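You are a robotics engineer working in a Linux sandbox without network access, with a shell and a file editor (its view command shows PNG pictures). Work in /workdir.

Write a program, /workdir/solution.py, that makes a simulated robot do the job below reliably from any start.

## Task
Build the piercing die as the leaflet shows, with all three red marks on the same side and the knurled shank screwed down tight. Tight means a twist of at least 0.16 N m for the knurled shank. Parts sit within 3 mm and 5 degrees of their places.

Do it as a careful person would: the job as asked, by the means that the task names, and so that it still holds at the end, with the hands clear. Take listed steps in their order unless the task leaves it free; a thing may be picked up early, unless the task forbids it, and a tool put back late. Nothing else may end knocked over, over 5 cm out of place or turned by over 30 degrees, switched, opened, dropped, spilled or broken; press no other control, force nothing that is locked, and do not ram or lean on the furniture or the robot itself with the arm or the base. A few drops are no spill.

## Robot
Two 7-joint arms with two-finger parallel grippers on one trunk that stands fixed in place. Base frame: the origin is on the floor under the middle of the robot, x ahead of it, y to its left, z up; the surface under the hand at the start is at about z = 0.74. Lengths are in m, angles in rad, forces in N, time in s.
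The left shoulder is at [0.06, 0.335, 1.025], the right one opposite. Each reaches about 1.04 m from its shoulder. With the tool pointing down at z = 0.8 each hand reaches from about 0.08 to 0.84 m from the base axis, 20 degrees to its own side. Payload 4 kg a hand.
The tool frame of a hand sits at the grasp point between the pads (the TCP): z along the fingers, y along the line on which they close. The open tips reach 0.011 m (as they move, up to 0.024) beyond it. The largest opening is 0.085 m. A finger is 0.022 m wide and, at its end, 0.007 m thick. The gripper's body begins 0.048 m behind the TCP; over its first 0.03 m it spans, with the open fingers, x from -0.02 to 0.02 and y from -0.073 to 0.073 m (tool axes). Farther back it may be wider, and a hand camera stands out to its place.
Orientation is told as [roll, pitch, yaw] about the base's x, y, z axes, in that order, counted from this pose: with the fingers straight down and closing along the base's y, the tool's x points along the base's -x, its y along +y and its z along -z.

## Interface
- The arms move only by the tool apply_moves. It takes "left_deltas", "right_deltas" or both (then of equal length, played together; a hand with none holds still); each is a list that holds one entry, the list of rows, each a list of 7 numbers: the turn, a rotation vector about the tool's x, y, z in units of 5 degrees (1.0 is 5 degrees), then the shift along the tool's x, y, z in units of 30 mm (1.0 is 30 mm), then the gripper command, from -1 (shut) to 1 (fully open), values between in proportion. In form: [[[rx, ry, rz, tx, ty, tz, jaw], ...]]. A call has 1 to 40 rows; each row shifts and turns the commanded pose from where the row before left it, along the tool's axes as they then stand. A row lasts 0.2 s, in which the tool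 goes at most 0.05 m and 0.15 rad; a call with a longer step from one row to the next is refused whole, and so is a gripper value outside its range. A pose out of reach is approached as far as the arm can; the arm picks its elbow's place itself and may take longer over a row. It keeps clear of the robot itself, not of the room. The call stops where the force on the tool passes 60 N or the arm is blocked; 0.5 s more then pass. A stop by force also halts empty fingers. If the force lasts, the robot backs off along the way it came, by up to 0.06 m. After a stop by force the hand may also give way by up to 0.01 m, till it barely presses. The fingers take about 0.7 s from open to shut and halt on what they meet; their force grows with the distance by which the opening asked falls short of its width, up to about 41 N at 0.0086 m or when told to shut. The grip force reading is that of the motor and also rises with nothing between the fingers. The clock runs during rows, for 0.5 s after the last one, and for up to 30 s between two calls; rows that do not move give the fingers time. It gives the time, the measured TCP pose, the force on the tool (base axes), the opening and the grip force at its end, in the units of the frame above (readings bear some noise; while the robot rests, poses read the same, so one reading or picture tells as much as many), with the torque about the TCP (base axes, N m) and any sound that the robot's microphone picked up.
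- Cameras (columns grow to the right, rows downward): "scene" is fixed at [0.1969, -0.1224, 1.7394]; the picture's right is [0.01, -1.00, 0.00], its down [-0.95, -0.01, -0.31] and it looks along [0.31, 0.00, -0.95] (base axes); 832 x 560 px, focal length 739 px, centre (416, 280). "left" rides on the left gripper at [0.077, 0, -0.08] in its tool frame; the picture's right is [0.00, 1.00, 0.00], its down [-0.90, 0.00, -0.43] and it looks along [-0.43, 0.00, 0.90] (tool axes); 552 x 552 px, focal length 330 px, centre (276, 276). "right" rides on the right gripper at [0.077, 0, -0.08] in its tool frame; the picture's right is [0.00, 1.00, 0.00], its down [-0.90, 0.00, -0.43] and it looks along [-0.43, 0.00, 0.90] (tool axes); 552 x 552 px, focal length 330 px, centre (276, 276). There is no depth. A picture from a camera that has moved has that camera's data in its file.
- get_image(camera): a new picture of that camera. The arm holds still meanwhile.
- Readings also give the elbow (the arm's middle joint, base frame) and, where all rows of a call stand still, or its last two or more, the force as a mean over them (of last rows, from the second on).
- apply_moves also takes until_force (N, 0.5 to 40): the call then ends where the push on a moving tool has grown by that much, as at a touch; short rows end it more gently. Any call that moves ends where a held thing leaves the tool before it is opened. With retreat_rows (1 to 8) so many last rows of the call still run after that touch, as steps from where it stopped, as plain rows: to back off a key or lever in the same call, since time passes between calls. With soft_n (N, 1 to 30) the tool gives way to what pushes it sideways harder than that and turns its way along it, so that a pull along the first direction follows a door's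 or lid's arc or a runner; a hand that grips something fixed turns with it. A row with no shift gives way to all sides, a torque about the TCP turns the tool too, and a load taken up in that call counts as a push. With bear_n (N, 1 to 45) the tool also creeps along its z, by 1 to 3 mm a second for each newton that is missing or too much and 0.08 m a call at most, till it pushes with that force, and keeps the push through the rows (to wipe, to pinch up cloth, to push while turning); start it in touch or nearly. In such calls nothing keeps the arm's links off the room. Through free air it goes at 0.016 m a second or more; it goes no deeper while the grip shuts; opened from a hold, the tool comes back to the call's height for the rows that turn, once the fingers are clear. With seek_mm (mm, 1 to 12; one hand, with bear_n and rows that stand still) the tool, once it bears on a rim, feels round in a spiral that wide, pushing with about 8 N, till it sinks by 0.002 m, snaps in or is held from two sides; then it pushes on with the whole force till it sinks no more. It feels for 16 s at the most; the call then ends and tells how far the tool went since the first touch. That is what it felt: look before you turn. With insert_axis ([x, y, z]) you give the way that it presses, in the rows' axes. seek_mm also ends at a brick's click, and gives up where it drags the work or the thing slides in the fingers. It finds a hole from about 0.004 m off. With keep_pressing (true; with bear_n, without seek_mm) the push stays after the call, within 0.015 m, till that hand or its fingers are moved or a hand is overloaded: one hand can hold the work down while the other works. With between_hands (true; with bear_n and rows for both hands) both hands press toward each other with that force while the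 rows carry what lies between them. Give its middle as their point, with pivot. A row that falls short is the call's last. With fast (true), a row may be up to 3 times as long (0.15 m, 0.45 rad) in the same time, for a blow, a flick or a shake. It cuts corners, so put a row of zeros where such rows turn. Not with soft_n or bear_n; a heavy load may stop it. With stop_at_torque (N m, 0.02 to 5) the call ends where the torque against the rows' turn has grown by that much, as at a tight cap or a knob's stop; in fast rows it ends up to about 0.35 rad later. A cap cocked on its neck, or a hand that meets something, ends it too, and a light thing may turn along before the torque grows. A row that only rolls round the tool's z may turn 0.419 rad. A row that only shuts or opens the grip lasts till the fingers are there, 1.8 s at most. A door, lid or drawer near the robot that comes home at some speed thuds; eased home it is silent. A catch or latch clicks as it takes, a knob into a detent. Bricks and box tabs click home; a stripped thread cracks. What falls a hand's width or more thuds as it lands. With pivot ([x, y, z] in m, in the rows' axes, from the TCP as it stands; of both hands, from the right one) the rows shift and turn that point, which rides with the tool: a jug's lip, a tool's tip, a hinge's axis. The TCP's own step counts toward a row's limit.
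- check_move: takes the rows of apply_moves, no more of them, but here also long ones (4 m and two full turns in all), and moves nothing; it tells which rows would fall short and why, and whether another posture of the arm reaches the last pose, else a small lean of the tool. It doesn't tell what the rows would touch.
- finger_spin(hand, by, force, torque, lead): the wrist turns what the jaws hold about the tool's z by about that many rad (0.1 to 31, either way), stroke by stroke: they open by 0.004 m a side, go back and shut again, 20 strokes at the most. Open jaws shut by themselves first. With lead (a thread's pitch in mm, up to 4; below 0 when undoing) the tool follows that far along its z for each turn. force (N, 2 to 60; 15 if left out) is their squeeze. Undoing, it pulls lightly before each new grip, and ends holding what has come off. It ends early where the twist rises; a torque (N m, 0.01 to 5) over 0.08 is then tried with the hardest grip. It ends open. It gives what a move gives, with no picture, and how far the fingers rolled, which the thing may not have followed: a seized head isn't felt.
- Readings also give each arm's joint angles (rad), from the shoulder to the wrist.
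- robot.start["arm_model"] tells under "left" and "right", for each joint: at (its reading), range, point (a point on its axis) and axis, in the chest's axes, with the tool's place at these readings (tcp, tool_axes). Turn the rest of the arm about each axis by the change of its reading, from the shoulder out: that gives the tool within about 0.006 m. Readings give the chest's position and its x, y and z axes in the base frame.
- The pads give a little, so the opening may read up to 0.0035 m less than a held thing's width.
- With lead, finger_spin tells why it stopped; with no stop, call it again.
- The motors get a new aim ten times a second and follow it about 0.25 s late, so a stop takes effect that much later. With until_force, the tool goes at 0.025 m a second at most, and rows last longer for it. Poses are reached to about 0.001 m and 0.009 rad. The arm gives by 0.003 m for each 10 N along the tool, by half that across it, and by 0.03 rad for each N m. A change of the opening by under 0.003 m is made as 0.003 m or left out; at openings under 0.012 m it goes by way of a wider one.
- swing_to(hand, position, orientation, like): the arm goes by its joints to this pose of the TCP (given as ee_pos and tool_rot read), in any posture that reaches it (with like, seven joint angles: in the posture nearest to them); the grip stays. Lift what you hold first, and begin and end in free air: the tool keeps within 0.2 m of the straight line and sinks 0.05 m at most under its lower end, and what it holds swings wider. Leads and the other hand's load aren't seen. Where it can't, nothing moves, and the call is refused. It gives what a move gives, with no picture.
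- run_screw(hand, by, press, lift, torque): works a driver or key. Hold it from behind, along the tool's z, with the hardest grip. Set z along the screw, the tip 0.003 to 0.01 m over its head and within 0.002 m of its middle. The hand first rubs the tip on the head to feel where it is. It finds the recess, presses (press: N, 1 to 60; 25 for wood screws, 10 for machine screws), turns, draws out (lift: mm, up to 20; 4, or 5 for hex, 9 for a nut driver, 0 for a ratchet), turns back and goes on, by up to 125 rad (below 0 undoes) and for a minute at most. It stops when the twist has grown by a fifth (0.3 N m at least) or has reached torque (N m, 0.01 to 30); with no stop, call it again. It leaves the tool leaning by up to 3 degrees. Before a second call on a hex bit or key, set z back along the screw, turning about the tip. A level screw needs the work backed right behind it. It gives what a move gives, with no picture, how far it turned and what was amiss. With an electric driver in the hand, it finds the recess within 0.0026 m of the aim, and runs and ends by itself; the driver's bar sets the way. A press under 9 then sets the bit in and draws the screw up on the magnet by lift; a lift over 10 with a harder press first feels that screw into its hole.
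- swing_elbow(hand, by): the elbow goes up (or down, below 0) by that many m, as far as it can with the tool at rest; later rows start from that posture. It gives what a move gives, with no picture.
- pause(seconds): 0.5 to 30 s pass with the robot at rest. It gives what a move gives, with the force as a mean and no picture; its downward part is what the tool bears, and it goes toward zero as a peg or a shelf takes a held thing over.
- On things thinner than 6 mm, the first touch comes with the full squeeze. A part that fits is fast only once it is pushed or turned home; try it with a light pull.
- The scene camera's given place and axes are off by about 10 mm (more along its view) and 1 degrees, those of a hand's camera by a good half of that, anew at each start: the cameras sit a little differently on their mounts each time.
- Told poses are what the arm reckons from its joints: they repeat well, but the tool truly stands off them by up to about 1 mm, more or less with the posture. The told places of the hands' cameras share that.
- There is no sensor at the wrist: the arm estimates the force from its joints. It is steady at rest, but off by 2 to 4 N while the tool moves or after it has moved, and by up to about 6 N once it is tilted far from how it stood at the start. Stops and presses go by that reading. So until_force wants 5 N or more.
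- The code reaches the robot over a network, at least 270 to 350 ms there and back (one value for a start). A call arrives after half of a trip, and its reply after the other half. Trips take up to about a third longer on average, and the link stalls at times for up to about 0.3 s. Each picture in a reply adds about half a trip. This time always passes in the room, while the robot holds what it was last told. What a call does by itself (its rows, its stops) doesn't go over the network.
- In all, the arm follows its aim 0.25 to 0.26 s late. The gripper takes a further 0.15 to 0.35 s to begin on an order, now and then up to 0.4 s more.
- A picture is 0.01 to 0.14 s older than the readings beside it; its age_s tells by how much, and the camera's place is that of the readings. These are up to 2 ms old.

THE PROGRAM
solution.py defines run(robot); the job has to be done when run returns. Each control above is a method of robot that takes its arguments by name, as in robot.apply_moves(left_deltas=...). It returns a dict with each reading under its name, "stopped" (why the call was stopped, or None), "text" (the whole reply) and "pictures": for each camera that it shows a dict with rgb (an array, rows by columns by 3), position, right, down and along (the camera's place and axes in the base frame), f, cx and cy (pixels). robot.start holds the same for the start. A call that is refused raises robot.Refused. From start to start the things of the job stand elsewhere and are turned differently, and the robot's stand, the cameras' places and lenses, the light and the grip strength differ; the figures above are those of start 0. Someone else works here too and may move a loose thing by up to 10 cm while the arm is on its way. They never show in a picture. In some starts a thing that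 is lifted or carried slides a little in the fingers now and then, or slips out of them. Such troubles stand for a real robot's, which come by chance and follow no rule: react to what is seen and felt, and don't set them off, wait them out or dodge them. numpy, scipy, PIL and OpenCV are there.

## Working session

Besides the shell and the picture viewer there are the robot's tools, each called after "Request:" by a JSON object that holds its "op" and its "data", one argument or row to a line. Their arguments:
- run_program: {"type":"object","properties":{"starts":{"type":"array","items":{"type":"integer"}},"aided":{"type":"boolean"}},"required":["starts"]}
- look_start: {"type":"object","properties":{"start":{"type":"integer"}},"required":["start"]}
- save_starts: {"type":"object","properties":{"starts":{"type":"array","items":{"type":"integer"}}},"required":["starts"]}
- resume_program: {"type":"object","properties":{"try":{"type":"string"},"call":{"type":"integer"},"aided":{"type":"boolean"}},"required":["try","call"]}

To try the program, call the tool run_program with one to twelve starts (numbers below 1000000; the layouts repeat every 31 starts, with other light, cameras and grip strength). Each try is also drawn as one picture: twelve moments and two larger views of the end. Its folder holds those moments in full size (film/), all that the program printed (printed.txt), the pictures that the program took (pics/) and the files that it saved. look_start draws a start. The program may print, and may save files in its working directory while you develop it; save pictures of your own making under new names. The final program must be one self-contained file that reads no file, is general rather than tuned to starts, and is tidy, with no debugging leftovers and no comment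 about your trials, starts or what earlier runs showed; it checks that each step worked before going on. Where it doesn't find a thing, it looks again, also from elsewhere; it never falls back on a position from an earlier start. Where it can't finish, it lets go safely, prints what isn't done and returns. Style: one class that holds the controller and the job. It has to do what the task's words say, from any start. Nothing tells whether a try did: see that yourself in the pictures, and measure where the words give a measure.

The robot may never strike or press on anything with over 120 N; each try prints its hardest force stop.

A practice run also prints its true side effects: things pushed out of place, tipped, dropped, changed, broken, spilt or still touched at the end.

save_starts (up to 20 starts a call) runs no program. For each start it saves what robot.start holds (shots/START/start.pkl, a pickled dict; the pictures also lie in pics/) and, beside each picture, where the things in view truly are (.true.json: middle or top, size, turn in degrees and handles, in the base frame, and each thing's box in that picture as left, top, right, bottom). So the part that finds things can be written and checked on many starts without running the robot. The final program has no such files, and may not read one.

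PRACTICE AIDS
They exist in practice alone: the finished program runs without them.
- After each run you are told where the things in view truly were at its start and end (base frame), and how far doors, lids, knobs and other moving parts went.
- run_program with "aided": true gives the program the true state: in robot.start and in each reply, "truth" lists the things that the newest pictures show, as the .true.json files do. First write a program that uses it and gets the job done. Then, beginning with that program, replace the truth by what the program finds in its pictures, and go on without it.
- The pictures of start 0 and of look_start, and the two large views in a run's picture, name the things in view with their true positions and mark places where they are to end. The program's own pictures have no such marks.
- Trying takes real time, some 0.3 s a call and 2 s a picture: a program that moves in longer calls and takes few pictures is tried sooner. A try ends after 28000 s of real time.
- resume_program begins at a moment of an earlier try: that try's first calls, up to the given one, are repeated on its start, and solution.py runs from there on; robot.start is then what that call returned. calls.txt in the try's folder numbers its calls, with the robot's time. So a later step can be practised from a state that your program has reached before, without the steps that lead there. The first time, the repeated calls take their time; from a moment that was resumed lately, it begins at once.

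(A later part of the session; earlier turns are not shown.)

```bash
cd /workdir; cat dev/job.py | sed -n 1,620p
```

```text
# ---------------------------------------------------------------- arm and hand

WAY_DOWN = shifts(UP, (5, 10, 18, 30, 50, 75, 100))
SHOVE_LEANS = (0, 0.12, 0.25, 0.5, 0.8, -0.12, -0.25, -0.4)
SAGS_IN_GRIP = (-3, 0, 3, 6, 10)
SWINGS_IN_GRIP = (0, -0.1, 0.1, -0.25, 0.25, -0.5, 0.5)


def tool_pose(reading, hand):
    pose = shift(*np.multiply(reading[hand + "_ee_pos"], 1000))
    pose[:3, :3] = Rotation.from_euler("xyz", reading[hand + "_tool_rot"]).as_matrix()
    return pose @ turn(y=np.pi)


def tool_at(x, y, z, lean_x, lean_y, yaw):
    return shift(x, y, z) @ turn(lean_x, lean_y) @ turn(z=yaw) @ turn(y=np.pi)


def parked(hand):
    return tool_at(400, 450 * SIDES[hand], 1030, 0, 0, np.pi)


def bearing_of(hand, point):
    return posture_of(hand, tool_at(*point, 0, 0, 0)).bearing


def tool_leaning(hand, point, lean, yaw):
    """The tool at a point, leaning toward its shoulder."""
    bearing = bearing_of(hand, point)
    return tool_at(*point, lean * np.sin(bearing), -lean * np.cos(bearing), yaw)


def posture_of(hand, tools):
    """How the arm stands at one or many tool poses; roll is 0 with the camera outward."""
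    axis, front = tools[..., :3, 2], tools[..., :3, 0]
    line = tools[..., :3, 3] - WRIST_TO_TOOL * axis - np.multiply(SHOULDER, (1, SIDES[hand], 1))
    stretch = norm(line, axis=-1)
    bearing = np.arctan2(line[..., 1], line[..., 0])
    slope = np.arcsin(line[..., 2] / stretch) - np.arccos(np.clip(
        (stretch ** 2 + FOREARM ** 2 - UPPER_ARM ** 2) / (2 * stretch * FOREARM), -1, 1))
    outward = axis[..., 0] * np.cos(bearing) + axis[..., 1] * np.sin(bearing)
    bend = np.arccos(np.clip(outward * np.cos(slope) + axis[..., 2] * np.sin(slope), -1, 1))
    level = front[..., :2] + axis[..., :2] * front[..., 2:] / (1 + 1e-9 - axis[..., 2:])
    roll = wrapped(np.arctan2(level[..., 1], level[..., 0]) - bearing)
    return Record(stretch=stretch, bearing=bearing, bend=bend, roll=roll,
                  lean=np.arccos(np.clip(-axis[..., 2], -1, 1)))


def effort(hand, tools):
    """How awkward tool poses are for the arm; infinite where they are out of its reach."""
    arm = posture_of(hand, tools)
    across = -SIDES[hand] * tools[..., 1, 3]
    cost = (arm.lean * (1.7 + arm.lean) + 0.04 * arm.roll ** 2 + np.maximum(arm.stretch - 675, 0) / 80
            + np.maximum(across, 0) / 600 + 2 * np.maximum(0.4 - arm.bend, 0))
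    possible = ((arm.stretch > 280) & (arm.stretch < 720) & (arm.bend > 0.15) & (arm.bend < 1.9)
                & (abs(arm.roll) < 2.4) & (arm.lean < 1.1) & (across < 240))
    return np.where(possible, cost, np.inf)


def tools_between(hand, start, goal, step, angle):
    """Poses from start to goal that keep the wrist's roll within its range."""
    ends = []
    for tool in (start, goal):
        arm = posture_of(hand, tool)
        lean = np.cross(tool[:3, 2], UP)[:2] / np.sinc(arm.lean / np.pi)
        ends.append(np.r_[tool[:3, 3], lean, arm.bearing + arm.roll + np.pi])
    way = ends[1] - ends[0]
    count = 2 + int(max(norm(way[:3]) / step, norm(way[3:]) / angle))
    return np.array([tool_at(*values) for values in np.linspace(*ends, count)])


def rows_along(hand, start, tools, opening, step=None):
    """Rows through tool poses: one for each, or short ones that slow down on a stretched arm."""
    rows = []
    for tool in tools:
        way, twist = tool[:3, 3] - start[:3, 3], rotation_of(inverse(start) @ tool)
        ease = np.clip((770 - posture_of(hand, tool).stretch) / 140, 0.35, 1)
        count = 1 + int(max(norm(way) / min(step, 30 * ease), norm(twist) / 0.145 / ease)) if step else 1
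        for _ in range(count):
            row = np.r_[twist / np.radians(5), way @ start[:3, :3] / 30] / count
            rows.append(row.tolist() + [2 * opening / OPEN - 1])
            start = shift(*way / count) @ start @ turn(*twist / count)
    return rows


def tip_length(opening):
    """How far the finger tips reach beyond the tool's point."""
    return np.sqrt(57.2 ** 2 - (opening / 2 - 5.4) ** 2) - 32.8


def finger_blinds(tool, opening):
    """Boxes round fingers and palm, for what they hide from the hand's camera."""
    tip, half = tip_length(opening), opening / 2
    boxes = [(12.5, half - 1.2, half + 15, tip - 40, tip + 1.5), (20, half, half + 36, -60, tip - 38),
             (33, -1, 45, -100, -50)]
    return [Record(shape=shape([(x, (outer - inner) / 2, back, front)], BLACK),
                   pose=tool @ shift(y=side * (inner + outer) / 2))
            for x, inner, outer, back, front in boxes for side in (-1, 1)]


def hand_balls(opening):
    """Fingers, gripper, camera and wrist as rows of centre and radius in the tool frame."""
    tip, half = tip_length(opening), opening / 2
    balls = [(x, half + y, tip - back, 0) for back in (0, 6, 14, 24, 34)
             for x in (-11, -5, 0, 5, 11) for y in ((0, 7, 13) if back else (0, 7))]
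    balls += [(x, half + 17, tip - 44, 14) for x in (-6, 6)]
    balls += [(0, 12, -66, 20), (0, 35, -66, 20), (0, 55, -56, 20), (55, 25, -172, 28)]
    balls += [(x, -y, z, radius) for x, y, z, radius in balls]
    balls += [(77, 0, -84, 22), (60, 0, -120, 25), (-55, 0, -130, 28), (0, 0, -110, 42)]
    return np.array(balls + [(0, 0, z, 50) for z in (-160, -220, -290)], float)


def gaps(tools, balls, scene):
    """The room that the balls have at each tool pose (columns) to the table and each thing."""
    points = balls[:, :3] @ tools[:, :3, :3].transpose(0, 2, 1) + tools[:, None, :3, 3]
    distances = [points[..., 2] - TABLE] + [
        distance_to(item, points.reshape(-1, 3)).reshape(len(tools), -1) for item in scene]
    return (np.array(distances) - balls[:, 3]).min(2)


def roomiest(tools, costs, limit, openings, scene):
    """Of the tool poses that the hand can come down to, the one of least cost: (cost, pose)."""
    balls = np.vstack([hand_balls(opening) for opening in openings])
    usable = (costs < limit) & (gaps(tools, balls, [])[0] > 0.5)
    if usable.any():
        tools, room = tools[usable], gaps(tools[usable], balls, scene)
        crowding = 0.06 * np.maximum(6 - room, 0).sum(0)
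        costs = np.where(room.min(0) > 0.5, costs[usable] + crowding, np.inf)
        for index in np.argsort(costs)[:np.sum(costs < limit)]:
            if gaps(WAY_DOWN @ tools[index], balls, scene).min() > 0.5:
                return costs[index], tools[index]
    return np.inf, None


def grips_of(kind):
    """The ways to hold a part, each with the tool's pose in the part's frame."""
    form, overlap = SHAPES[kind], SHAPES[kind].overlap
    a, b, bottom, top = form.solids[-1]
    sides = [0] if form.round else [0, 1, 2, 3] if a == b else [1, 3]
    pitches = [-15, -5, 5, 15] + list(range(-170, 181, 10))
    skews = [0, 7, -7, 14, -14, 20, -20, 25, -25] if b > a else [0]
    offsets = [0, -4, 4, -8, 8] if form.round else [0, -10, 10]
    heights = [top - overlap / 2] + [0.6 * top] * (top > 100)
    by_sides = list(itertools.product(sides, pitches, np.radians(skews), heights))
    by_ends = [(0, 0, np.pi / 2, top / 2)] * (form.round and top < 65)
    axis = np.outer(np.arange(bottom, top) + 0.5, UP)
    for side, pitch, skew, height in by_sides + by_ends:
        width = 2 * a * np.cos(skew) + top * abs(np.sin(skew))
        tip = tip_length(width)
        aimed = (shift(z=height) @ turn(z=side * np.pi / 2) @ turn(x=skew)
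                 @ turn(y=np.pi + np.radians(pitch)))
        for offset, short in itertools.product(offsets, (0, 2.5, 5, 8, 11)):
            tool = aimed @ shift(offset, 0, overlap / 2 - short - tip)
            x, _, z = apply(inverse(tool), axis).T
            contact = np.sum((abs(x) < 11) & (z < tip) & (z > tip - 36))
            if contact < (14 if skew and b else min(5, overlap - 1)):
                continue
            cost = (2 * max(0, 1 - contact / min(overlap, len(axis))) + 0.04 * (abs(offset) + short)
                    + (1 + abs(skew)) * bool(skew) + bool(offset and b) + 0.3 * (height != heights[0]))
            for room, extra in ((20, 0), (10, 0.3)):
                yield Record(tool=tool, width=width, least=min(width, 2 * a) - 4,
                             opening=width + room, cost=cost + extra)


def slides(item, scene, radius):
    """The short slides over the table that leave a thing clear of others and near its home."""
    grid = grid_around((0, 0), radius, radius / 5)
    ways = np.array([shift(*way) for way in grid if norm(way) <= radius])
    room, length = gaps(ways, surface_balls(item), scene)[1:].min(0), norm(ways[:, :2, 3], axis=1)
    near = norm((ways @ item.pose - item.home)[:, :2, 3], axis=1) < 44
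    return ways[(length == 0) | near & (room > min(8, room[length.argmin()]))]


def looks_down(tool, point):
    """Whether the hand's camera sees a place steeply enough to tell how far off it is."""
    return unit(apply(tool, CAMERA) - point)[2] > 0.6


def escapes(part, scene):
    """The slides that take a part toward open ground, best first."""
    if part.kind == "upper die shoe":  # it pushes its light rest along
        scene = [item for item in scene if "rest" not in item.kind]
    body, lengths, found = surface_balls(part), np.arange(0, 150, 5), []
    for heading in np.arange(72) * np.pi / 36:
        way = turn(z=heading)[:3, 0]
        room = gaps(shifts(way, lengths), body, scene)[1:].min(0)
        cost = (0.1 * lengths - np.minimum(room, 30) + 5 * way @ part.pose[:3, 2]
                + 0.15 * norm(middle(part) + np.outer(lengths, way) - EASY_PLACE, axis=1))
        useless = (lengths < 25) | (room < min(room[0] + 8, 20)) & (cost > cost[0] - 3)
        cost[useless | (np.minimum.accumulate(room) < min(room[0], 0) - 1)] = np.inf
        if cost.min() < np.inf:
            found.append((cost.min(), way * lengths[cost.argmin()]))
    return [slide for _, slide in sorted(found, key=first)]


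def retreats(item, part, scene):
    """The slides square to its sides that take a thing clearly farther from a part, best first."""
    ways = slides(item, without(scene, part), 32)
    gain = gaps(inverse(ways), surface_balls(part), [item])[1] - distance_to(item, surface(part)).min()
    x, y, _ = abs(ways[:, :3, 3] @ item.pose[:3, :3]).T
    gain = np.where(np.minimum(x, y) < 0.36 * np.maximum(x, y), gain - 0.4 * np.hypot(x, y), 0)
    return [ways[index, :3, 3] for index in np.argsort(-gain)[:3] if gain[index] > 3]


def shoves(item, slide, scene, load):
    """Ways to push a thing and its load along with shut fingers, best first: (hand, start, end)."""
    balls, way, steps = hand_balls(0), unit(slide), np.arange(0, 150, 5)
    across, top = np.cross(UP, way) * max(1, item.shape.size / 35), surface(item)[:, 2].max()
    heading, options = np.arctan2(way[1], way[0]), []
    for hand, lean, twist, aside, depth in itertools.product(
            SIDES, SHOVE_LEANS, np.arange(4) * np.pi / 2, (0, 5, -5, 9, -9, 12, -12), (11, 7)):
        tip = np.r_[middle(item)[:2], top - depth] + aside * across
        tool = tool_leaning(hand, tip, lean, heading + twist) @ shift(z=-tip_length(0))
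        cost = effort(hand, shifts(way, (-item.shape.size / 2, norm(slide))) @ tool).max()
        options.append((cost + 0.1 * (abs(aside) - depth), hand, tool))
    for cost, hand, tool in sorted(options, key=first):
        if cost == np.inf:
            break
        backward = shifts(-way, steps) @ tool
        for index in np.flatnonzero(gaps(backward, balls, [item])[1] < 1.5)[-1:]:
            for run_up in (7, 4):
                start = shift(*-run_up * way) @ backward[index]
                path = shifts(way, np.linspace(0, norm(slide) + run_up, 25)) @ start
                if (gaps(WAY_DOWN @ start, balls, scene + load + [item]).min() > 0.5
                        and gaps(path, balls, scene).min() > 0.5):
                    yield hand, start, path[-1]
                    break


def seat_pose(seat):
    return seat.carrier.pose @ seat.at


def is_in(part, seat):
    """Whether a part is somewhere on its guided way down into a seat."""
    for pose in inverse(seat_pose(seat)) @ like_poses(part.kind, part.pose, 1):
        angle = tilt_of(pose) if part.shape.round else norm(rotation_of(pose))
        if norm(pose[:2, 3]) < 3 and -3 < pose[2, 3] < max(seat.depth - 3, 2) and angle < 0.08:
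            return True
    return False


# ---------------------------------------------------------------- the job

class Failure(Exception):
    """The job cannot be finished."""


class Setback(Failure):
    """A step did not work out; it may be tried again."""


class DieBuilder:
    """Controls the arms, of which one works while the other is parked, and builds the die."""

    def __init__(self, robot):
        self.robot = robot
        self.reading = robot.start
        self.aims = {hand: tool_pose(robot.start, hand) for hand in SIDES}
        self.mounts = {camera: np.eye(4) for camera in (*SIDES, "scene")}
        self.hand = "right"
        self.opening = OPEN
        self.held = None
        self.base = thing("lower die shoe", np.eye(4))
        self.scene = [self.base]
        self.built = [self.base]
        self.rest = None
        self.bad_picks, self.mishaps = [], []
        self.chance = np.random.default_rng(0)

    # ------------------------------------------------------------ moving

    @property
    def tool(self):
        return tool_pose(self.reading, self.hand)

    @property
    def aim(self):
        return self.aims[self.hand]

    @property
    def width(self):
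        return 1000 * self.reading[self.hand + "_width"]

    @property
    def joints(self):
        return self.reading[self.hand + "_joint angles"]

    def move(self, tools, step=30.0, **guard):
        """Go through tool poses on straight lines; False if something stopped the hand."""
        rows = rows_along(self.hand, self.aim, tools, self.opening, step)
        for begin in range(0, len(rows), 40):
            deltas = {self.hand + "_deltas": [rows[begin:begin + 40]]}
            self.reading = self.robot.apply_moves(**deltas, **guard)
            if self.reading["stopped"]:
                break
        error = inverse(tools[-1]) @ self.tool
        if self.reading["stopped"] or norm(error[:3, 3]) > (8 if guard else 3):
            self.aims[self.hand] = self.tool
        else:
            gain = 0 if guard else 0.35
            self.aims[self.hand] = tools[-1] @ nudge(gain * np.r_[error[:3, 3], rotation_of(error)])
        if self.held:
            self.check_grip()
        return not self.reading["stopped"]

    def check_grip(self):
        part = self.held.part
        self.put(part, self.tool @ self.held.pose)
        part.last_held = part.pose.copy()
        if self.width > self.held.least and "left the tool" not in str(self.reading["stopped"]):
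            return
        self.held = None
        self.bad_picks.clear()
        part.pose[2, 3] += TABLE + 40 - middle(part)[2]
        self.mishaps.append(middle(part))
        for item in without(self.scene, *self.built):
            item.doubted |= item.kind in STEPS and norm(middle(item) - middle(part)) < 100
< truncated lines 321-327 >
...       self.opening = float(min(opening, OPEN))
        row = [0.0] * 6 + [2 * self.opening / OPEN - 1]
        self.reading = self.robot.apply_moves(**{self.hand + "_deltas": [[row]]})

    def obstacles(self):
        return self.others(self.held.part) if self.held else self.scene

    def lifts_to_clear(self, tools, opening):
        """How far each pose must be raised for the hand and its load to be in free air."""
        balls = np.vstack([hand_balls(opening), hand_balls(self.width)])
        if self.held:
            balls = np.vstack([balls, surface_balls(thing(self.held.part.kind, self.held.pose))])
        lifts, low = np.zeros(len(tools)), np.ones(len(tools), bool)
        while low.any():
            room = gaps(tools[low] + np.multiply.outer(lifts[low], shift(z=1) - np.eye(4)),
                        balls, self.obstacles())
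            room[0] -= 25 if self.held else 50
            missing = 20 - room.min(0)
            lifts[low] += np.where(missing > 0, missing + 2, 0)
            low[low] = missing > 0
        return lifts

    def travel(self, goal, opening=OPEN):
        """Go to a tool pose over everything that stands on the table."""
        opening = self.opening if self.held else min(opening, OPEN)
        tools = tools_between(self.hand, self.aim, goal, 28, 0.13)
        heights = tools[:, 2, 3] + self.lifts_to_clear(tools, opening)
        heights = np.max([np.pad(heights, 1, "edge")[k:k + len(tools)] for k in range(3)], axis=0)
        tools[:, 2, 3] = np.minimum(np.maximum.accumulate(heights),
                                    np.maximum.accumulate(heights[::-1])[::-1])
        if opening != self.opening and tools[0, 2, 3] > self.aim[2, 3] + 10:
            self.move(tools[:1])
        self.opening = opening
        if not self.move([*tools, goal]):
            raise Setback("the arm was stopped on its way")
        for _ in range(2):
            if is_near(self.tool, goal, 2.5, 0.03):
                return
            self.move([goal], step=10)
        if not is_near(self.tool, goal, 4, 0.05):
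            raise Setback("the arm did not reach its pose")

    def in_reach(self, hand, goals):
        """Ask the robot whether an arm can go through these poses once the other is parked."""
        ends = [self.aims[hand], *goals]
        tools = np.vstack([tools_between(hand, *leg, 150, 0.6)[1:] for leg in zip(ends, goals)])
        rows = rows_along(hand, ends[0], tools, OPEN)
        answer = self.robot.check_move(**{hand + "_deltas": [rows[:40]]})["text"]
        return "short" not in answer or (hand != self.hand and "other arm" in answer)

    def unfold(self):
        """Swing the arm into its elbow-up posture at the parking place."""
        side = SIDES[self.hand]
        with suppress(self.robot.Refused):
            self.reading = self.robot.swing_to(
                hand=self.hand, position=(parked(self.hand)[:3, 3] / 1000).tolist(),
                orientation=[0, 0, np.pi], like=[0.3 * side, 0.15, 0, 1.85, 0, 1.15, 0.3])
            self.aims[self.hand] = self.tool

    def is_contorted(self):
        _, _, upper_arm_roll, _, forearm_roll, wrist_bend, _ = self.joints
        return wrist_bend < 0.1 or max(abs(upper_arm_roll), abs(forearm_roll)) > 1.15

    def park(self):
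        with suppress(Setback):
            self.travel(parked(self.hand))
        if not is_near(self.tool, parked(self.hand), 60, np.inf):
            raise Setback("the arm cannot be parked")
        if self.is_contorted():
            self.unfold()

    def use(self, hand):
        """Get an arm ready to work: empty, in a good posture and with the other one parked."""
        if self.held:
            self.lay_aside()
        if hand != self.hand or self.is_contorted():
            self.park()
            self.hand = hand

    # ------------------------------------------------------------ seeing

    def look(self, camera=None):
        blinds = [] if camera else finger_blinds(self.tool, self.width)
        camera = camera or self.hand
        picture = self.robot.get_image(camera=camera)["pictures"][camera]
        return make_view(picture, self.mounts[camera], blinds)

    def look_at(self, point, roll=0.0, distance=120.0, aside=(0, 0), hand=None):
        """Point a hand at a place from the given distance and take a picture."""
        options = []
        for side, lean, twist in itertools.product([hand] if hand else SIDES, np.arange(0, 1, 0.07),
                                                   (0, np.copysign(1.2, roll))):
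            tool = tool_leaning(side, point, lean, bearing_of(side, point) + roll + twist + np.pi)
            tool = tool @ inverse(shift(*aside, distance))
            tool = shift(z=self.lifts_to_clear(tool[None], OPEN)[0]) @ tool
            screens = [item for item in self.scene if distance_to(item, [point])[0] > 5]
            hidden = not in_sight(np.array([point]), apply(tool, CAMERA), screens)[0]
            cost = effort(side, tool) + 0.4 * (side != self.hand) + 0.6 * abs(twist) + 2 * hidden
            options.append((cost, side, tool))
        cost, side, tool = min(options, key=first)
        if np.isinf(cost):
            raise Setback("no hand can look at the place")
        self.use(side)
        self.travel(tool)
        return self.look()

    def survey(self, near):
        """Pictures of the least seen parts of the table round a place, with the areas to search."""
        grid = np.pad(grid_around((630, 0), 640, 16), [(0, 0), (0, 1)], constant_values=TABLE + 6)
        grid = grid[abs(grid[:, 0] - 630) < 320]
        grid = grid[in_sight(grid, EASY_PLACE + 5000 * UP, self.scene)]
        grid = grid[np.min([distance_to(item, grid) for item in self.scene], axis=0) > 8]
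        chance = np.exp(-norm((grid - near)[:, :2], axis=1) / 120)
        for roll in (0.3, -0.3, 1.1, -1.1) * 8:
            place = grid[chance.argmax()]
            distance = norm(grid - place, axis=1)
            chance[distance < 40] *= 0.3
            with suppress(Setback):
                view = self.look_at(place, roll, 190)
                chance[is_visible(view, grid, self.scene) & (distance < 200)] *= 0.1
                yield view, place, 220

    def family(self, item):
        """A thing and all that it carries."""
        return [item] + [member for other in self.scene if other.carrier is item
                         for member in self.family(other)]

    def others(self, item):
        return without(self.scene, *self.family(item))

    def put(self, item, pose):
        """Move a thing with all that it carries; what is built moves as one body."""
        motion = pose @ inverse(item.pose)
        for member in self.built if any(item is part for part in self.built) else self.family(item):
            member.pose = motion @ member.pose

    def hits(self, views, item, centre, radius):
        """Poses at which the pictures show a thing near a place, with their quality."""
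        return search(views, self.family(item), self.others(item), centre, radius)

    def spot(self, views, item, centre, radius, least=0.7):
        """Search pictures for a thing and move it to where it shows: how well it does, or 0."""
        for quality, pose in self.hits(views, item, centre, radius)[:1]:
            if quality > least:
                if item.shape.mark:
                    pose = turned_to_mark(views, item, pose, self.others(item))
                self.put(item, pose)
                return quality
        return 0.0

    def track(self, views, item, least=0.68):
        """Correct the pose of a thing that should be about where it was; False if it is not."""
        before, fits = item.pose, []
        spin = 0 if is_on_end(item.kind, before) else 0.04
        for play, reaches, doubt in ((3, (6, 4, 2.5, 1.5), 0), (5, (12, 8, 5, 2.5, 1.5), 0.08)):
            quality = refine(views, [item], self.scene, (play, play, 0, 0, 0, spin), reaches=reaches)
            fits.append((quality - doubt, item.pose))
            item.pose = before
            if quality > max(least, 0.68):
                break
        quality, pose = max(fits, key=first)
        if quality > least:
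            self.put(item, pose)
        return quality > least

    def study(self, item, radius):
        """Look for a thing near its supposed place from two sides: (quality, pose, pictures)."""
        centre, supposed = middle(item), item.pose
        distance = 50 + 0.8 * max(item.shape.size, radius)
        try:
            views = [self.look_at(centre, roll, distance) for roll in (-0.7, 0.7)]
        except Setback:
            return 0.0, supposed, []
        taken = [middle(other) for other in of_kind(item.kind, self.others(item))]
        for pose in [supposed] * bool(item.carrier or item is self.base) + item.likely:
            self.put(item, pose)
            if all(norm(middle(item) - place) > 10 for place in taken) and self.track(views, item, 0.85):
                return 1.0, item.pose, views
        self.put(item, supposed)
        item.carrier = None
        return self.spot(views, item, centre, radius, 0.55), item.pose, views

    def locate(self, item):
        """Find a thing, looking from ever more places; returns the pictures that show it.

        A faint sighting is believed once other places have shown nothing better,
        and sooner if the thing may have fallen behind another.
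        """
        survey, tried, least = self.survey(middle(item)), [], 0.7
        best = self.study(item, 120)
        while best[0] <= least:
            view, *area = next(survey, [None])
            if not view:
                raise Failure(f"the {item.kind} is nowhere to be seen")
            for quality, pose in self.hits([view], item, *area)[:4]:
                place = middle(thing(item.kind, pose))
                if quality > 0.58 and best[0] <= 0.7 and all(
                        norm(place - other) > 25 or quality > before + 0.1 for before, other in tried):
                    tried.append((quality, place))
                    self.put(item, pose)
                    best = max(best, self.study(item, 50), key=first)
            least *= 0.965 if item.doubted else 0.992
        self.put(item, best[1])
        return best[2]

    def clear_doubts(self):
        views = []
        for item in self.scene:
            if item.doubted and item.carrier:
                item.doubted = not any(self.track([view], item, 0.85) for view in views)
            if item.doubted:
                views = self.locate(item)
                if self.rest and norm(middle(self.rest) - middle(item)) < 150:
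                    self.spot(views, self.rest, middle(self.rest), 100)
            item.doubted = False

    def calibrate(self, hand, guess):
        """Find how the hand's camera sits, from pictures of the lower shoe and its mark.

        The guess is how far along its view it sits from its told place. False if that fails.
        """
        self.mounts[hand], sightings = shift(z=guess), []
        for roll, distance, aside in CALIBRATION_VIEWS:
            with suppress(Setback):
                view = self.look_at(middle(self.base), roll * SIDES[hand], distance, aside, hand)
                if self.spot([view], self.base, middle(self.base), 120):
                    sightings.append((view, thing(self.base.kind, self.base.pose)))
                    fit = fit_mount(sightings, without(self.scene, self.base))
                    self.mounts[hand], self.base.pose = fit.mount, fit.pose
        marked = any(mark_share(*sighting, []) >= 0.5 for sighting in sightings)
        if len(sightings) >= 3 and marked and fit.misfit < 1.2:
            return True
        self.mounts[hand] = np.eye(4)
        return False

    def get_overview(self, loose):
        """Find the leaflet, the lower shoe and the loose things roughly, from high above."""
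        overviews = [self.look("scene")]
        self.travel(tool_at(*LOOKOUT))
        overviews.append(self.look())
        if leaflet := find_leaflet(overviews[1]) or find_leaflet(overviews[0]):
            self.scene.append(leaflet)
        areas = [(view, TABLE_MIDDLE, 640) for view in overviews]
        missing = [self.base] + loose
        for view, *area in itertools.chain(areas, self.survey(TABLE_MIDDLE)):
            missing = [item for item in missing if not self.spot([view], item, *area)]
            if not missing:
                return
        raise Failure(f"the {missing[0].kind} is nowhere to be seen")

    def take_stock(self):
        """Calibrate both hand cameras and find the kit."""
        loose = [thing(kind, shift(*TABLE_MIDDLE[:2])) for kind in (
            "pillar board", "upper die shoe", "punch board", "knurled shank")]
        self.scene += loose + [part for item in loose for part in kit_on(item)]
        self.get_overview(loose)
        for hand in ("right", "left"):
            views, guesses = self.survey(middle(self.base)), itertools.cycle((0, -25, 25))
            while not self.calibrate(hand, next(guesses)):
                if not any(self.spot([view], self.base, *area) for view, *area in views):
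                    raise Failure("the lower die shoe is nowhere to be seen")
        for item in loose:
            self.locate(item)
            if is_on_rest(item):
                self.rest = thing("shoe rest", item.pose @ shift(z=-REST_HEIGHT))
                self.scene += [self.rest] + kit_on(self.rest)
        for item in self.scene:
            item.home = item.pose

    # ------------------------------------------------------------ handling

    def plan(self, part, goal, hover):
        """The best hand and grip to take a part and lower it to a pose, or None."""
        grips = list(grips_of(part.kind))
        in_part = np.array([grip.tool for grip in grips])[:, None]
        ends = [like_poses(part.kind, pose) @ in_part for pose in (part.pose, goal)]
        nearby = [[item for item in self.others(part)
                   if distance_to(item, [pose[:3, 3]])[0] < 260] for pose in (part.pose, goal)]
        lifts = shift(z=HOVER), shift(z=hover)
        options = []
        for hand in SIDES:
            efforts = [np.maximum(effort(hand, tools), effort(hand, lift @ tools))
                       for tools, lift in zip(ends, lifts)]
            for bad in self.bad_picks:
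                efforts[0] += 2.0 * (norm((ends[0] - bad)[..., :3, :3], axis=(-1, -2)) < 0.5)
            for grip, *per_end in zip(grips, *efforts, *ends):
                cost = grip.cost + 0.1 * (hand != self.hand)
                options.append((cost + per_end[0].min() + per_end[1].min(), cost, hand, grip, per_end))
        best = Record(cost=np.inf)
        for bound, cost, hand, grip, per_end in sorted(options, key=first):
            if bound >= best.cost:
                break
            if gaps(grip.tool[None], hand_balls(grip.width + 3), [thing(part.kind, np.eye(4))])[1] < 0.5:
                continue
```

```bash
cd /workdir; sed -n 620,1100p dev/job.py
```

```text
                continue
            pick_costs, place_costs, picks, places = per_end
            extra, pick = roomiest(picks, pick_costs, best.cost - cost - place_costs.min(),
                                   (grip.width, grip.opening), nearby[0])
            if pick is None or gaps(WAY_DOWN @ pick, hand_balls(grip.opening), [part])[1].min() < 0.5:
                continue
            more, place = roomiest(places, place_costs, best.cost - cost - extra,
                                   (grip.width, grip.width + 8), nearby[1])
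            if place is None:
                continue
            if self.in_reach(hand, [lifts[0] @ pick, pick, lifts[1] @ place, place]):
                best = Record(cost=cost + extra + more, hand=hand, grip=grip, pick=pick, place=place)
        return best if best.cost < np.inf else None

    def take(self, part, plan):
        """Grip a part as planned, after a last look at it."""
        self.bad_picks.append(plan.pick)
        self.use(plan.hand)
        self.travel(shift(z=HOVER) @ plan.pick, plan.grip.opening)
        planned, part.doubted = part.pose, True
        if not self.track([self.look()], part, 0.68 if part.carrier else 0.5):
            self.bad_picks.pop()
            if part.carrier:
                part.carrier.doubted = True
            raise Setback(f"the {part.kind} is not where it was")
        pick = part.pose @ inverse(planned) @ plan.pick
        if not self.move([shift(z=25) @ pick, pick], step=5, until_force=10):
            self.rise(HOVER)
            raise Setback(f"the fingers met something at the {part.kind}")
        self.set_fingers(0)
        if not plan.grip.least < self.width < plan.grip.width + 3:
            self.set_fingers(plan.grip.opening)
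            raise Setback(f"the fingers missed the {part.kind}")
        error = inverse(self.tool) @ pick
        pose = nudge([error[0, 3], 0, error[2, 3], 0, rotation_of(error)[1], 0])
        self.held = Record(part=part, pose=pose @ inverse(plan.grip.tool), least=plan.grip.least)
        part.carrier = None
        part.likely.append(part.pose)
        self.rise(25, step=8)

    def let_go(self):
        self.held = None
        self.set_fingers(self.width + 8)
        self.rise(HOVER)

    def set_down(self, tool):
        """Lower the held part onto the table at a tool pose, and let go."""
        self.travel(shift(z=20) @ tool)
        self.move([shift(z=-2) @ tool], step=3, until_force=6)
        self.let_go()

    def free_place(self, part):
        """A place on the table with room round it and in easy reach."""
        grid = grid_around(EASY_PLACE, 440, 20)
        grid = np.c_[grid, np.full(len(grid), TABLE)][abs(grid[:, 0] - EASY_PLACE[0]) < 150]
        room = np.min([distance_to(item, grid) for item in self.others(part)], axis=0)
        cost = (4 * np.maximum(part.shape.size + 70 - room, 0) + 0.5 * norm(grid - middle(part), axis=1)
                + 0.4 * norm(grid - EASY_PLACE, axis=1) + 30 * self.chance.random(len(grid)))
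        return grid[cost.argmin()]

    def lay_aside(self):
        """Put the held part down as it is."""
        part = self.held.part
        foot = np.r_[middle(part)[:2], surface(part)[:, 2].min()]
        self.set_down(shift(*self.free_place(part) - foot) @ self.tool)

    def shove(self, item, slide):
        """Push a thing along with shut fingers; False if they have no room for that."""
        ways = shoves(item, slide, self.others(item), self.family(item)[1:])
        for hand, start, end in itertools.islice(ways, 3):
            if self.in_reach(hand, [shift(z=HOVER) @ start, start, end]):
                self.use(hand)
                self.travel(shift(z=HOVER) @ start, 0.0)
                if self.move([start], step=5, until_force=10):
                    item.doubted = True
                    self.move([end], step=4, until_force=15 if item.shape.round else 35)
                    self.put(item, shift(*slide) @ item.pose)
                    self.move([shift(*-6 * unit(slide)) @ self.aim], step=4)
                self.rise(HOVER)
                return True
        return False

    def draw(self, board, slide):
        """Press on a board with shut fingers and draw it along; False if they have no room."""
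        spots = np.pad(grid_around((0, 0), 40, 10), [(0, 0), (0, 1)])
        top, options = apply(board.pose, UP * (board.shape.height + 8)), []
        for hand in SIDES:
            tools = np.array([tool_leaning(hand, top + spot, lean, yaw) @ shift(z=-tip_length(0))
                              for spot in spots for lean in (0, 0.25, 0.5)
                              for yaw in np.arange(8) * np.pi / 4])
            costs = effort(hand, tools) + effort(hand, shift(*slide) @ tools)
            costs += 0.05 * np.repeat(norm(spots, axis=1), 24)
            options.append((*roomiest(tools, costs, np.inf, [0.0], self.scene), hand))
        _, tool, hand = min(options, key=first)
        if tool is None:
            return False
        self.use(hand)
        self.travel(shift(z=20) @ tool, 0.0)
        self.rise(-35, step=4, until_force=6)
        board.doubted, pressing = True, shift(z=-2) @ self.aim
        self.move([pressing, shift(*slide) @ pressing], step=2, until_force=30)
        self.put(board, shift(*slide) @ board.pose)
        self.rise(HOVER)
        return True

    def frees(self, item, slide, part):
        """Whether the fingers could take a part once a thing beside it is slid away."""
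        pose = item.pose
        self.put(item, shift(*slide) @ pose)
        plan = self.plan(part, part.pose, 0)
        self.put(item, pose)
        return plan is not None

    def set_free(self, part):
        """Make room for the fingers by sliding the part, or a thing beside it, a little."""
        part.doubted, part.carrier = True, None
        self.bad_picks.clear()
        self.mishaps.append(middle(part))
        moves = [(1, part, slide) for slide in escapes(part, self.others(part))]
        for item in self.scene:
            beside = (distance_to(item, surface(part)).min() < 30
                      and surface(part)[:, 2].min() < TABLE + item.shape.height - 3)
            if beside and (item.kind in KITS or item is self.base):
                for slide in retreats(item, part, self.others(item)):
                    rank = 0 if self.frees(item, slide, part) else self.chance.uniform(0.9, 2)
                    moves.append((rank, item, slide))
        for _, item, slide in sorted(moves, key=first):
            if self.shove(item, slide) or item.kind in KITS and self.draw(item, slide):
                return
        raise Setback(f"the fingers have no room at the {part.kind}")

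    def turn_over(self, part):
        """Lay a part that no grip brings to its seat in a free place, as upright as can be."""
        place = self.free_place(part)
        poses = resting_poses(part.kind) if self.plan(part, part.pose, 0) else []
        for pose, yaw in itertools.product(poses, (0, 0.9, -0.9, 1.8, -1.8, 3.1)):
            if is_on_end(part.kind, pose) and (yaw or part.shape.solids[0][0] < 5):
                continue
            goal = shift(*place) @ turn(z=yaw + np.pi * part.shape.round) @ pose
            if plan := self.plan(part, goal, 20):
                self.take(part, plan)
                self.set_down(plan.place)
                self.bad_picks.clear()
                return
        self.set_free(part)

    def measure_held(self, view, knocked):
        """Correct the pose of the part in the fingers; it seldom swings far unless knocked."""
        part, expected = self.held.part, self.held.part.pose
        frame = self.tool @ shift(z=tip_length(self.width) - part.shape.overlap / 2)
        refine([view], [part], self.scene, (0.3, 0.3, 0.3, 0.002, 0.004, 0.002), frame, (2, 1.5))
        if support(view, [part], self.scene) < 0.9:
            still = evidence(view, part, self.scene)
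            twist = 0.005 if part.shape.round else 0.04
            fits = [(1.3 * max(still, 0) + 30, expected)]
            for sag, swing in itertools.product(SAGS_IN_GRIP, SWINGS_IN_GRIP):
                part.pose = shift(z=-sag) @ frame @ turn(y=swing) @ inverse(frame) @ expected
                refine([view], [part], self.scene, (0.5, 0.3, 2, twist, 0.06, twist), frame)
                doubt = tilt_of(inverse(expected) @ part.pose) * (2 if knocked else 8)
                fits.append((max(evidence(view, part, self.scene), 0) / (1 + doubt), part.pose))
            expected = max(fits, key=first)[1]
        part.pose, self.held.pose = expected, inverse(self.tool) @ expected

    def tool_for(self, goal):
        """The nearest tool pose that brings the held part to the goal."""
        part = self.held.part
        if part.shape.round:
            goal = min(like_poses(part.kind, goal, 1),
                       key=lambda pose: tilt_of(inverse(pose) @ part.pose))
            goal = goal @ turn(z=yaw_of(inverse(goal) @ part.pose))
        return goal @ inverse(self.held.pose)

    # ------------------------------------------------------------ assembling

    def sight_die(self, view, carrier):
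        """Correct the poses of the die and of its part that takes the next one."""
        if not looks_down(self.tool, apply(carrier.pose, UP * carrier.shape.height)):
            return True
        seen = self.track([view], self.base)
        return (carrier is not self.base and self.track([view], carrier, 0.8 if seen else 0.65)) or seen

    def line_up(self, seat, knocked):
        """Bring the held part squarely over its seat, by pictures that show both."""
        for _ in range(4):
            view = self.look()
            self.measure_held(view, knocked)
            if not seat.hidden and not self.sight_die(view, seat.carrier):
                if not self.spot([view], self.base, middle(self.base), 120):
                    self.base.doubted = True
                    raise Setback("the die is not where it was")
            goal = shift(z=seat.depth + 12) @ self.tool_for(seat_pose(seat))
            if is_near(self.tool, goal, 6, 0.05):
                return
            self.travel(goal)
        raise Setback(f"the {self.held.part.kind} cannot be lined up with its seat")

    def insert(self, seat, planned_drop):
        """Lower the held part into its seat, lifting and looking again where it catches."""
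        drops = np.minimum(planned_drop + np.arange(5), max(planned_drop, seat.depth - 3))
        for count, (x, y) in enumerate(POKES):
            self.line_up(seat, knocked=count > 0)
            home = shift(x, y) @ self.tool_for(seat_pose(seat))
            room = gaps(shifts(UP, drops) @ home, hand_balls(self.width), self.obstacles())
            drop = drops[np.argmax(room.min(0) > 0)]
            self.move([shift(z=seat.depth + 5) @ home, shift(z=drop - 2) @ home], 4, until_force=8)
            if (self.tool - home)[2, 3] > drop + 1.5:
                self.move([shift(z=drop - 5) @ home], 3, until_force=20)
            if (self.tool - home)[2, 3] < max(drop + 1.5, seat.depth - 8, 2.5):
                return
            self.move([shift(z=seat.depth + 12) @ home], step=8)
        raise Setback(f"the {self.held.part.kind} does not go into its seat")

    def draw_closer(self):
        """Slide the lower shoe by the seated block if the arm could not screw in the shank there."""
        ways = slides(self.base, without(self.obstacles(), self.base), 35)
        spin = ways @ tool_at(*apply(self.base.pose, UP * 165), 0, 0, 0)
        stretch = np.min([posture_of(hand, spin).stretch for hand in SIDES], axis=0)
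        way = ways[np.argmin(np.maximum(stretch, 698) + 0.3 * norm(ways[:, :2, 3], axis=1))]
        if way[:2, 3].any():
            before = self.tool
            self.move([way @ shift(z=1) @ self.aim], step=3, until_force=30)
            self.put(self.base, shift(*(self.tool - before)[:2, 3]) @ self.base.pose)

    def standing_proud(self, view, part, seat, heights):
        """How far the part stands above its seat, or None if it is not in it."""
        fits, supposed = [], part.pose
        play = 0.3 if part.shape.round else 1.5
        for height in heights:
            part.pose = seat_pose(seat) @ shift(z=height)
            quality = refine([view], [part], self.scene, (play, play, 0.7, 0, 0, 0.02 * play),
                             reaches=(6, 4, 2.5, 1.5)[part.shape.round:])
            if quality > 0.75 and norm((part.pose - seat_pose(seat))[:2, 3]) < 1.5 + play:
                as_expected = height == heights[0] == 0
                fits.append((quality + 0.06 * as_expected, part.pose))
                if quality > 0.9 and as_expected:
                    break
        part.pose = max(fits, key=first)[1] if fits else supposed
        return (part.pose - seat_pose(seat))[2, 3] if fits else None

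    def press(self, part):
        """Push a part that stands proud down with the finger tips."""
        opening = 23.0 if STEPS[part.kind].on == "guide pillar" else 0.0
        over, options = middle(part) + UP * (part.shape.height / 2 + 8), []
        for hand, lean in itertools.product(SIDES, (0, 0.1, 0.2)):
            tips = tool_leaning(hand, over, lean, bearing_of(hand, over) + np.pi)
            tool = tips @ shift(z=-tip_length(opening))
            options.append((effort(hand, tool) + 0.3 * (hand != self.hand), hand, tool))
        _, hand, tool = min(options, key=first)
        self.use(hand)
        self.travel(tool, opening)
        self.rise(-STEPS[part.kind].depth - 15, step=3, until_force=25)
        self.rise(HOVER)

    def settle(self, part, seat):
        """See that a part is home and the right way round, pressing it down if need be."""
        for _ in range(4):
            view = self.look()
            self.sight_die(view, seat.carrier)
            proud = self.standing_proud(view, part, seat, range(0, seat.depth + 1, 2))
            if proud is None:
                self.look_at(middle(part), self.chance.uniform(-1.5, 1.5), 90, hand=self.hand)
            elif proud > 1.8:
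                self.press(part)
            else:
                part.pose = shift(z=-proud) @ part.pose
                if part.shape.mark:
                    part.pose = turned_to_mark([view], part, part.pose, self.others(part))
                return is_in(part, seat)
        return False

    def pass_holes(self, goal, seat):
        """Carry a small part round the open pillar holes, out of which no finger could get it."""
        tools = tools_between(self.hand, self.aim, goal, 5, 0.05)
        path = (inverse(self.base.pose) @ tools @ self.held.pose)[:, :2, 3]
        for hole in PILLAR_PLACES:
            nearest = norm(path - hole, axis=1).argmin()
            if norm(path[nearest] - hole) < 30:
                aside = np.copysign(36, path[nearest, 0] + seat.at[0, 3]) - path[nearest, 0]
                via = shift(*aside * self.base.pose[:3, 0]) @ tools[nearest]
                self.travel(shift(z=self.lifts_to_clear(via[None], self.width)[0]) @ via)

    def bring(self, part, seat):
        """Try once to get a part into a seat; False if it only came a step nearer."""
        if is_in(part, seat) and self.settle(part, seat):
            return True
        if len(self.bad_picks) > 3 and not is_in(part, seat):
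            self.set_free(part)
            return False
        for drop in seat.drops:
            hover = seat.depth + 12 - drop
            if plan := self.plan(part, shift(z=drop) @ seat_pose(seat), hover):
                break
        else:
            self.turn_over(part)
            return False
        place = inverse(seat_pose(seat)) @ plan.place
        if seat.hidden or not looks_down(plan.place, plan.place[:3, 3]):
            view = self.look_at(apply(seat_pose(seat), UP * seat.depth), 0, 70, hand=plan.hand)
            if not self.sight_die(view, seat.carrier):
                self.base.doubted = True
                raise Setback("the die is not where it was")
        self.take(part, plan)
        if part.kind == "die insert":
            self.pass_holes(shift(z=hover) @ plan.place, seat)
        self.travel(shift(z=hover) @ seat_pose(seat) @ place)
        self.insert(seat, drop)
        if part.kind == "die block":
            self.draw_closer()
        self.let_go()
        if not self.settle(part, seat):
            raise Setback(f"the {part.kind} is not in its seat")
        return True

    def tighten(self, shank, seat):
        """Screw the shank down until it is seen to be home and the twist has risen to the torque."""
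        def grip(above=0.0):
            height = shank.shape.height - shank.shape.overlap + tip_length(28) + above
            return tool_at(*apply(shank.pose, UP * height), 0, 0, np.pi)

        self.use(min(SIDES, key=lambda hand: posture_of(hand, grip()).stretch))
        tight = False
        for _ in range(6):
            self.travel(grip(30), 45)
            view = self.look()
            self.sight_die(view, seat.carrier)
            proud = self.standing_proud(view, shank, seat, range(-THREAD_LENGTH, 1, 2))
            if proud is None:
                raise Setback("the knurled shank is not in its thread")
            if tight and proud < -THREAD_LENGTH / 2:
                return
            if not self.move([grip()], step=5, until_force=10):
                raise Setback("the fingers met something at the knurled shank")
            self.reading = self.robot.finger_spin(hand=self.hand, by=31, force=15, torque=TORQUE,
                                                  lead=THREAD_PITCH)
            tight = "torque asked for" in str(self.reading["stopped"])
            self.aims[self.hand] = self.tool
            self.rise(30)
            wound = SIDES[self.hand] * self.joints[6]
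            self.move([self.aim @ turn(z=-wound * share) for share in (0.5, 1)])
        raise Failure("the knurled shank does not come tight")

    def install(self, part, seats):
        """Get a part into the nearest of the free seats, starting over where that fails."""
        self.bad_picks.clear()
        part.likely = [seat_pose(seat) for seat in seats]
        part.likely += [item.home for item in of_kind(part.kind, self.built)]
        for _ in range(ATTEMPTS):
            try:
                self.use(self.hand)
                self.clear_doubts()
                seat = min(seats, key=lambda seat: norm((seat_pose(seat) - part.pose)[:2, 3]))
                if self.bring(part, seat):
                    if part.kind == "knurled shank":
                        self.tighten(part, seat)
                    if part.kind == "upper die shoe":  # the bushes will centre it
                        part.pose = seat_pose(seat)
                    part.carrier, part.doubted = seat.carrier, False
                    self.built.append(part)
                    return seat
            except Setback as setback:
                print(f"Trying again: {setback}.")
        raise Failure(f"the {part.kind} could not be fitted")

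    def put_back(self, item):
        """Return a thing that a falling part may have knocked out of its place."""
        home, item.doubted = item.home, True
        for _ in range(5):
            with suppress(Setback):
                self.use(self.hand)
                self.locate(item)
                if abs(wrapped(yaw_of(item.pose) - yaw_of(home))) > np.pi / 2:
                    home = home @ turn(z=np.pi)
                if is_near(item.pose, home, 35, 0.35):
                    return
                goal = shift(*15 * unit(EASY_PLACE - home[:3, 3])) @ home
                if plan := self.plan(item, goal, 20):
                    self.take(item, plan)
                    self.set_down(plan.place)
                else:
                    self.draw(item, (goal - item.pose)[:3, 3] * (1, 1, 0))
        raise Failure(f"the {item.kind} could not be put back")

    def build(self):
        for self.hand in SIDES:
            self.unfold()
            self.park()
        self.take_stock()
        for kind, step in STEPS.items():
            seats = [Record(carrier=carrier, at=shift(x, y, step.foot),
                            hidden=kind == "upper die shoe", **vars(step))
                     for carrier in of_kind(step.on, self.built) for x, y in step.places]
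            for part in of_kind(kind, self.scene):
                seats = without(seats, self.install(part, seats))
        if self.rest and any(norm(place - self.rest.home[:3, 3]) < 200 for place in self.mishaps):
            self.put_back(self.rest)

    def run(self):
        try:
            self.build()
            print("The die is built and the shank is tight.")
        except (Failure, self.robot.Refused) as failure:
            loose = without(self.scene, *self.built)
            left = [kind for kind in STEPS if of_kind(kind, loose) or not of_kind(kind, self.built)]
            print(f"Giving up: {failure}. Steps not done: {', '.join(left) or 'none'}.")
        with suppress(Failure, self.robot.Refused):
            if self.held:
                self.lay_aside()
            self.park()


def run(robot):
    DieBuilder(robot).run()
```

```bash
cd /workdir; ls runs/030_start15485/pics | grep png | tr '\n' ' '; sed -n 185,310p runs/030_start15485/calls.txt | cut -c1-150
```

```text
000_left.png 000_right.png 000_scene.png 007_scene.png 011_right.png 014_right.png 021_right.png 024_right.png 026_right.png 030_left.png 033_left.png 035_left.png 038_left.png 040_left.png 043_left.png 046_left.png 048_left.png 053_right.png 055_right.png 058_right.png 060_right.png 064_right.png 070_right.png 075_right.png 078_right.png 085_right.png 090_right.png 093_right.png 100_right.png 105_right.png 108_right.png 114_right.png 118_right.png 123_left.png 129_left.png 133_left.png 136_left.png 142_left.png 147_left.png 150_left.png 155_left.png 160_left.png 164_left.png 170_left.png 175_left.png 179_left.png 181_left.png 187_left.png 191_left.png 195_left.png 201_left.png 205_left.png 209_left.png 215_left.png 219_left.png 225_right.png 231_right.png 234_right.png 238_right.png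 249_right.png 251_right.png 256_right.png 258_right.png 262_right.png 265_right.png 269_right.png 271_right.png 276_right.png 278_right.png 282_right.png 284_right.png 289_right.png 291_right.png 295_right.png 297_right.png 302_right.png 304_right.png 308_right.png 310_right.png 315_right.png 317_right.png 321_right.png 323_right.png 328_right.png 330_right.png 337_left.png 343_left.png 347_left.png 353_right.png 358_right.png 363_right.png 367_right.png 372_right.png 376_right.png 378_right.png 379_right.png 382_right.png 388_right.png 392_right.png 395_left.png 402_left.png 409_left.png 412_left.png 414_left.png 185 426.6 s apply_moves
186 427.0 s get_image
187 427.6 s check_move
188 428.0 s check_move
189 432.9 s apply_moves
190 438.6 s apply_moves
191 438.9 s get_image
192 441.7 s apply_moves
193 443.2 s apply_moves
194 444.9 s apply_moves
195 446.6 s apply_moves
196 449.8 s apply_moves
197 450.2 s get_image
198 456.2 s apply_moves
199 456.6 s get_image
200 472.6 s check_move
201 473.3 s check_move
202 479.8 s apply_moves
203 480.2 s get_image
204 483.5 s apply_moves
205 485.0 s apply_moves
206 486.7 s apply_moves
207 491.6 s apply_moves
208 494.0 s apply_moves
209 495.9 s apply_moves
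210 497.5 s apply_moves
211 498.7 s apply_moves
212 500.6 s apply_moves
213 501.0 s get_image
214 504.7 s apply_moves
215 505.1 s get_image
216 513.6 s check_move
217 514.0 s check_move
218 516.9 s apply_moves
219 517.3 s get_image
220 524.0 s apply_moves
221 524.3 s get_image
222 525.6 s apply_moves
223 532.5 s apply_moves
224 537.7 s apply_moves
225 538.0 s get_image
226 541.8 s apply_moves
227 542.1 s get_image
228 549.9 s check_move
229 550.3 s check_move
230 553.2 s apply_moves
231 553.5 s get_image
232 560.9 s apply_moves
233 561.3 s get_image
234 562.6 s apply_moves
235 568.8 s apply_moves
236 574.0 s apply_moves
237 574.4 s get_image
238 578.1 s apply_moves
239 578.5 s get_image
240 587.0 s check_move
241 587.4 s check_move
242 590.3 s apply_moves
243 590.7 s get_image
244 598.1 s apply_moves
245 598.5 s get_image
246 599.8 s apply_moves
247 606.0 s apply_moves
248 611.2 s apply_moves
249 611.5 s get_image
250 615.3 s apply_moves
251 615.8 s get_image
252 624.9 s check_move
253 625.3 s check_move
254 628.2 s apply_moves
255 628.6 s get_image
256 635.8 s apply_moves
257 636.2 s get_image
258 637.5 s apply_moves
259 643.6 s apply_moves
260 648.9 s apply_moves
261 649.3 s get_image
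262 653.1 s apply_moves
263 653.4 s get_image
264 661.9 s check_move
265 662.3 s check_move
266 665.2 s apply_moves
267 665.5 s get_image
268 673.1 s apply_moves
269 673.4 s get_image
270 674.8 s apply_moves
271 681.0 s apply_moves
272 686.1 s apply_moves
273 686.5 s get_image
274 690.2 s apply_moves
275 690.6 s get_image
276 700.0 s check_move
277 700.4 s check_move
278 703.4 s apply_moves
279 703.7 s get_image
280 710.8 s apply_moves
281 711.2 s get_image
282 712.5 s apply_moves
283 719.2 s apply_moves
284 724.4 s apply_moves
285 724.8 s get_image
286 728.6 s apply_moves
287 729.0 s get_image
288 738.3 s check_move
289 738.7 s check_move
290 739.2 s check_move
291 739.6 s check_move
292 744.8 s apply_moves
293 752.1 s apply_moves
294 752.5 s get_image
295 755.4 s apply_moves
296 757.5 s apply_moves
297 759.1 s apply_moves
298 765.6 s apply_moves
299 766.0 s get_image
300 769.6 s apply_moves
301 771.1 s apply_moves
302 772.9 s apply_moves
303 773.2 s get_image
304 778.3 s apply_moves
305 778.7 s check_move
306 779.1 s check_move
307 780.6 s apply_moves
308 786.0 s apply_moves
309 786.3 s get_image
310 789.2 s apply_moves
```

```bash
cd /workdir; cat > dev/mont.py <<'EOF'
import sys
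from PIL import Image, ImageDraw
run=sys.argv[1]; out=sys.argv[2]; names=sys.argv[3:]
import glob
ims=[]
for n in names:
    f=glob.glob(f"runs/{run}/pics/{n}_*.png")[0]
    im=Image.open(f).convert("RGB").resize((500,500))
    ImageDraw.Draw(im).text((5,5),f.split('/')[-1],fill=(255,255,0))
    ims.append(im)
c=4 if len(ims)>6 else 3
r=(len(ims)+c-1)//c
M=Image.new("RGB",(500*c,500*r))
for i,im in enumerate(ims): M.paste(im,(500*(i%c),500*(i//c)))
M.save(out)
EOF
python dev/mont.py 030_start15485 /tmp/m1.png 249 251 256 258 262 265 269 271
```

```text
(no output)
```

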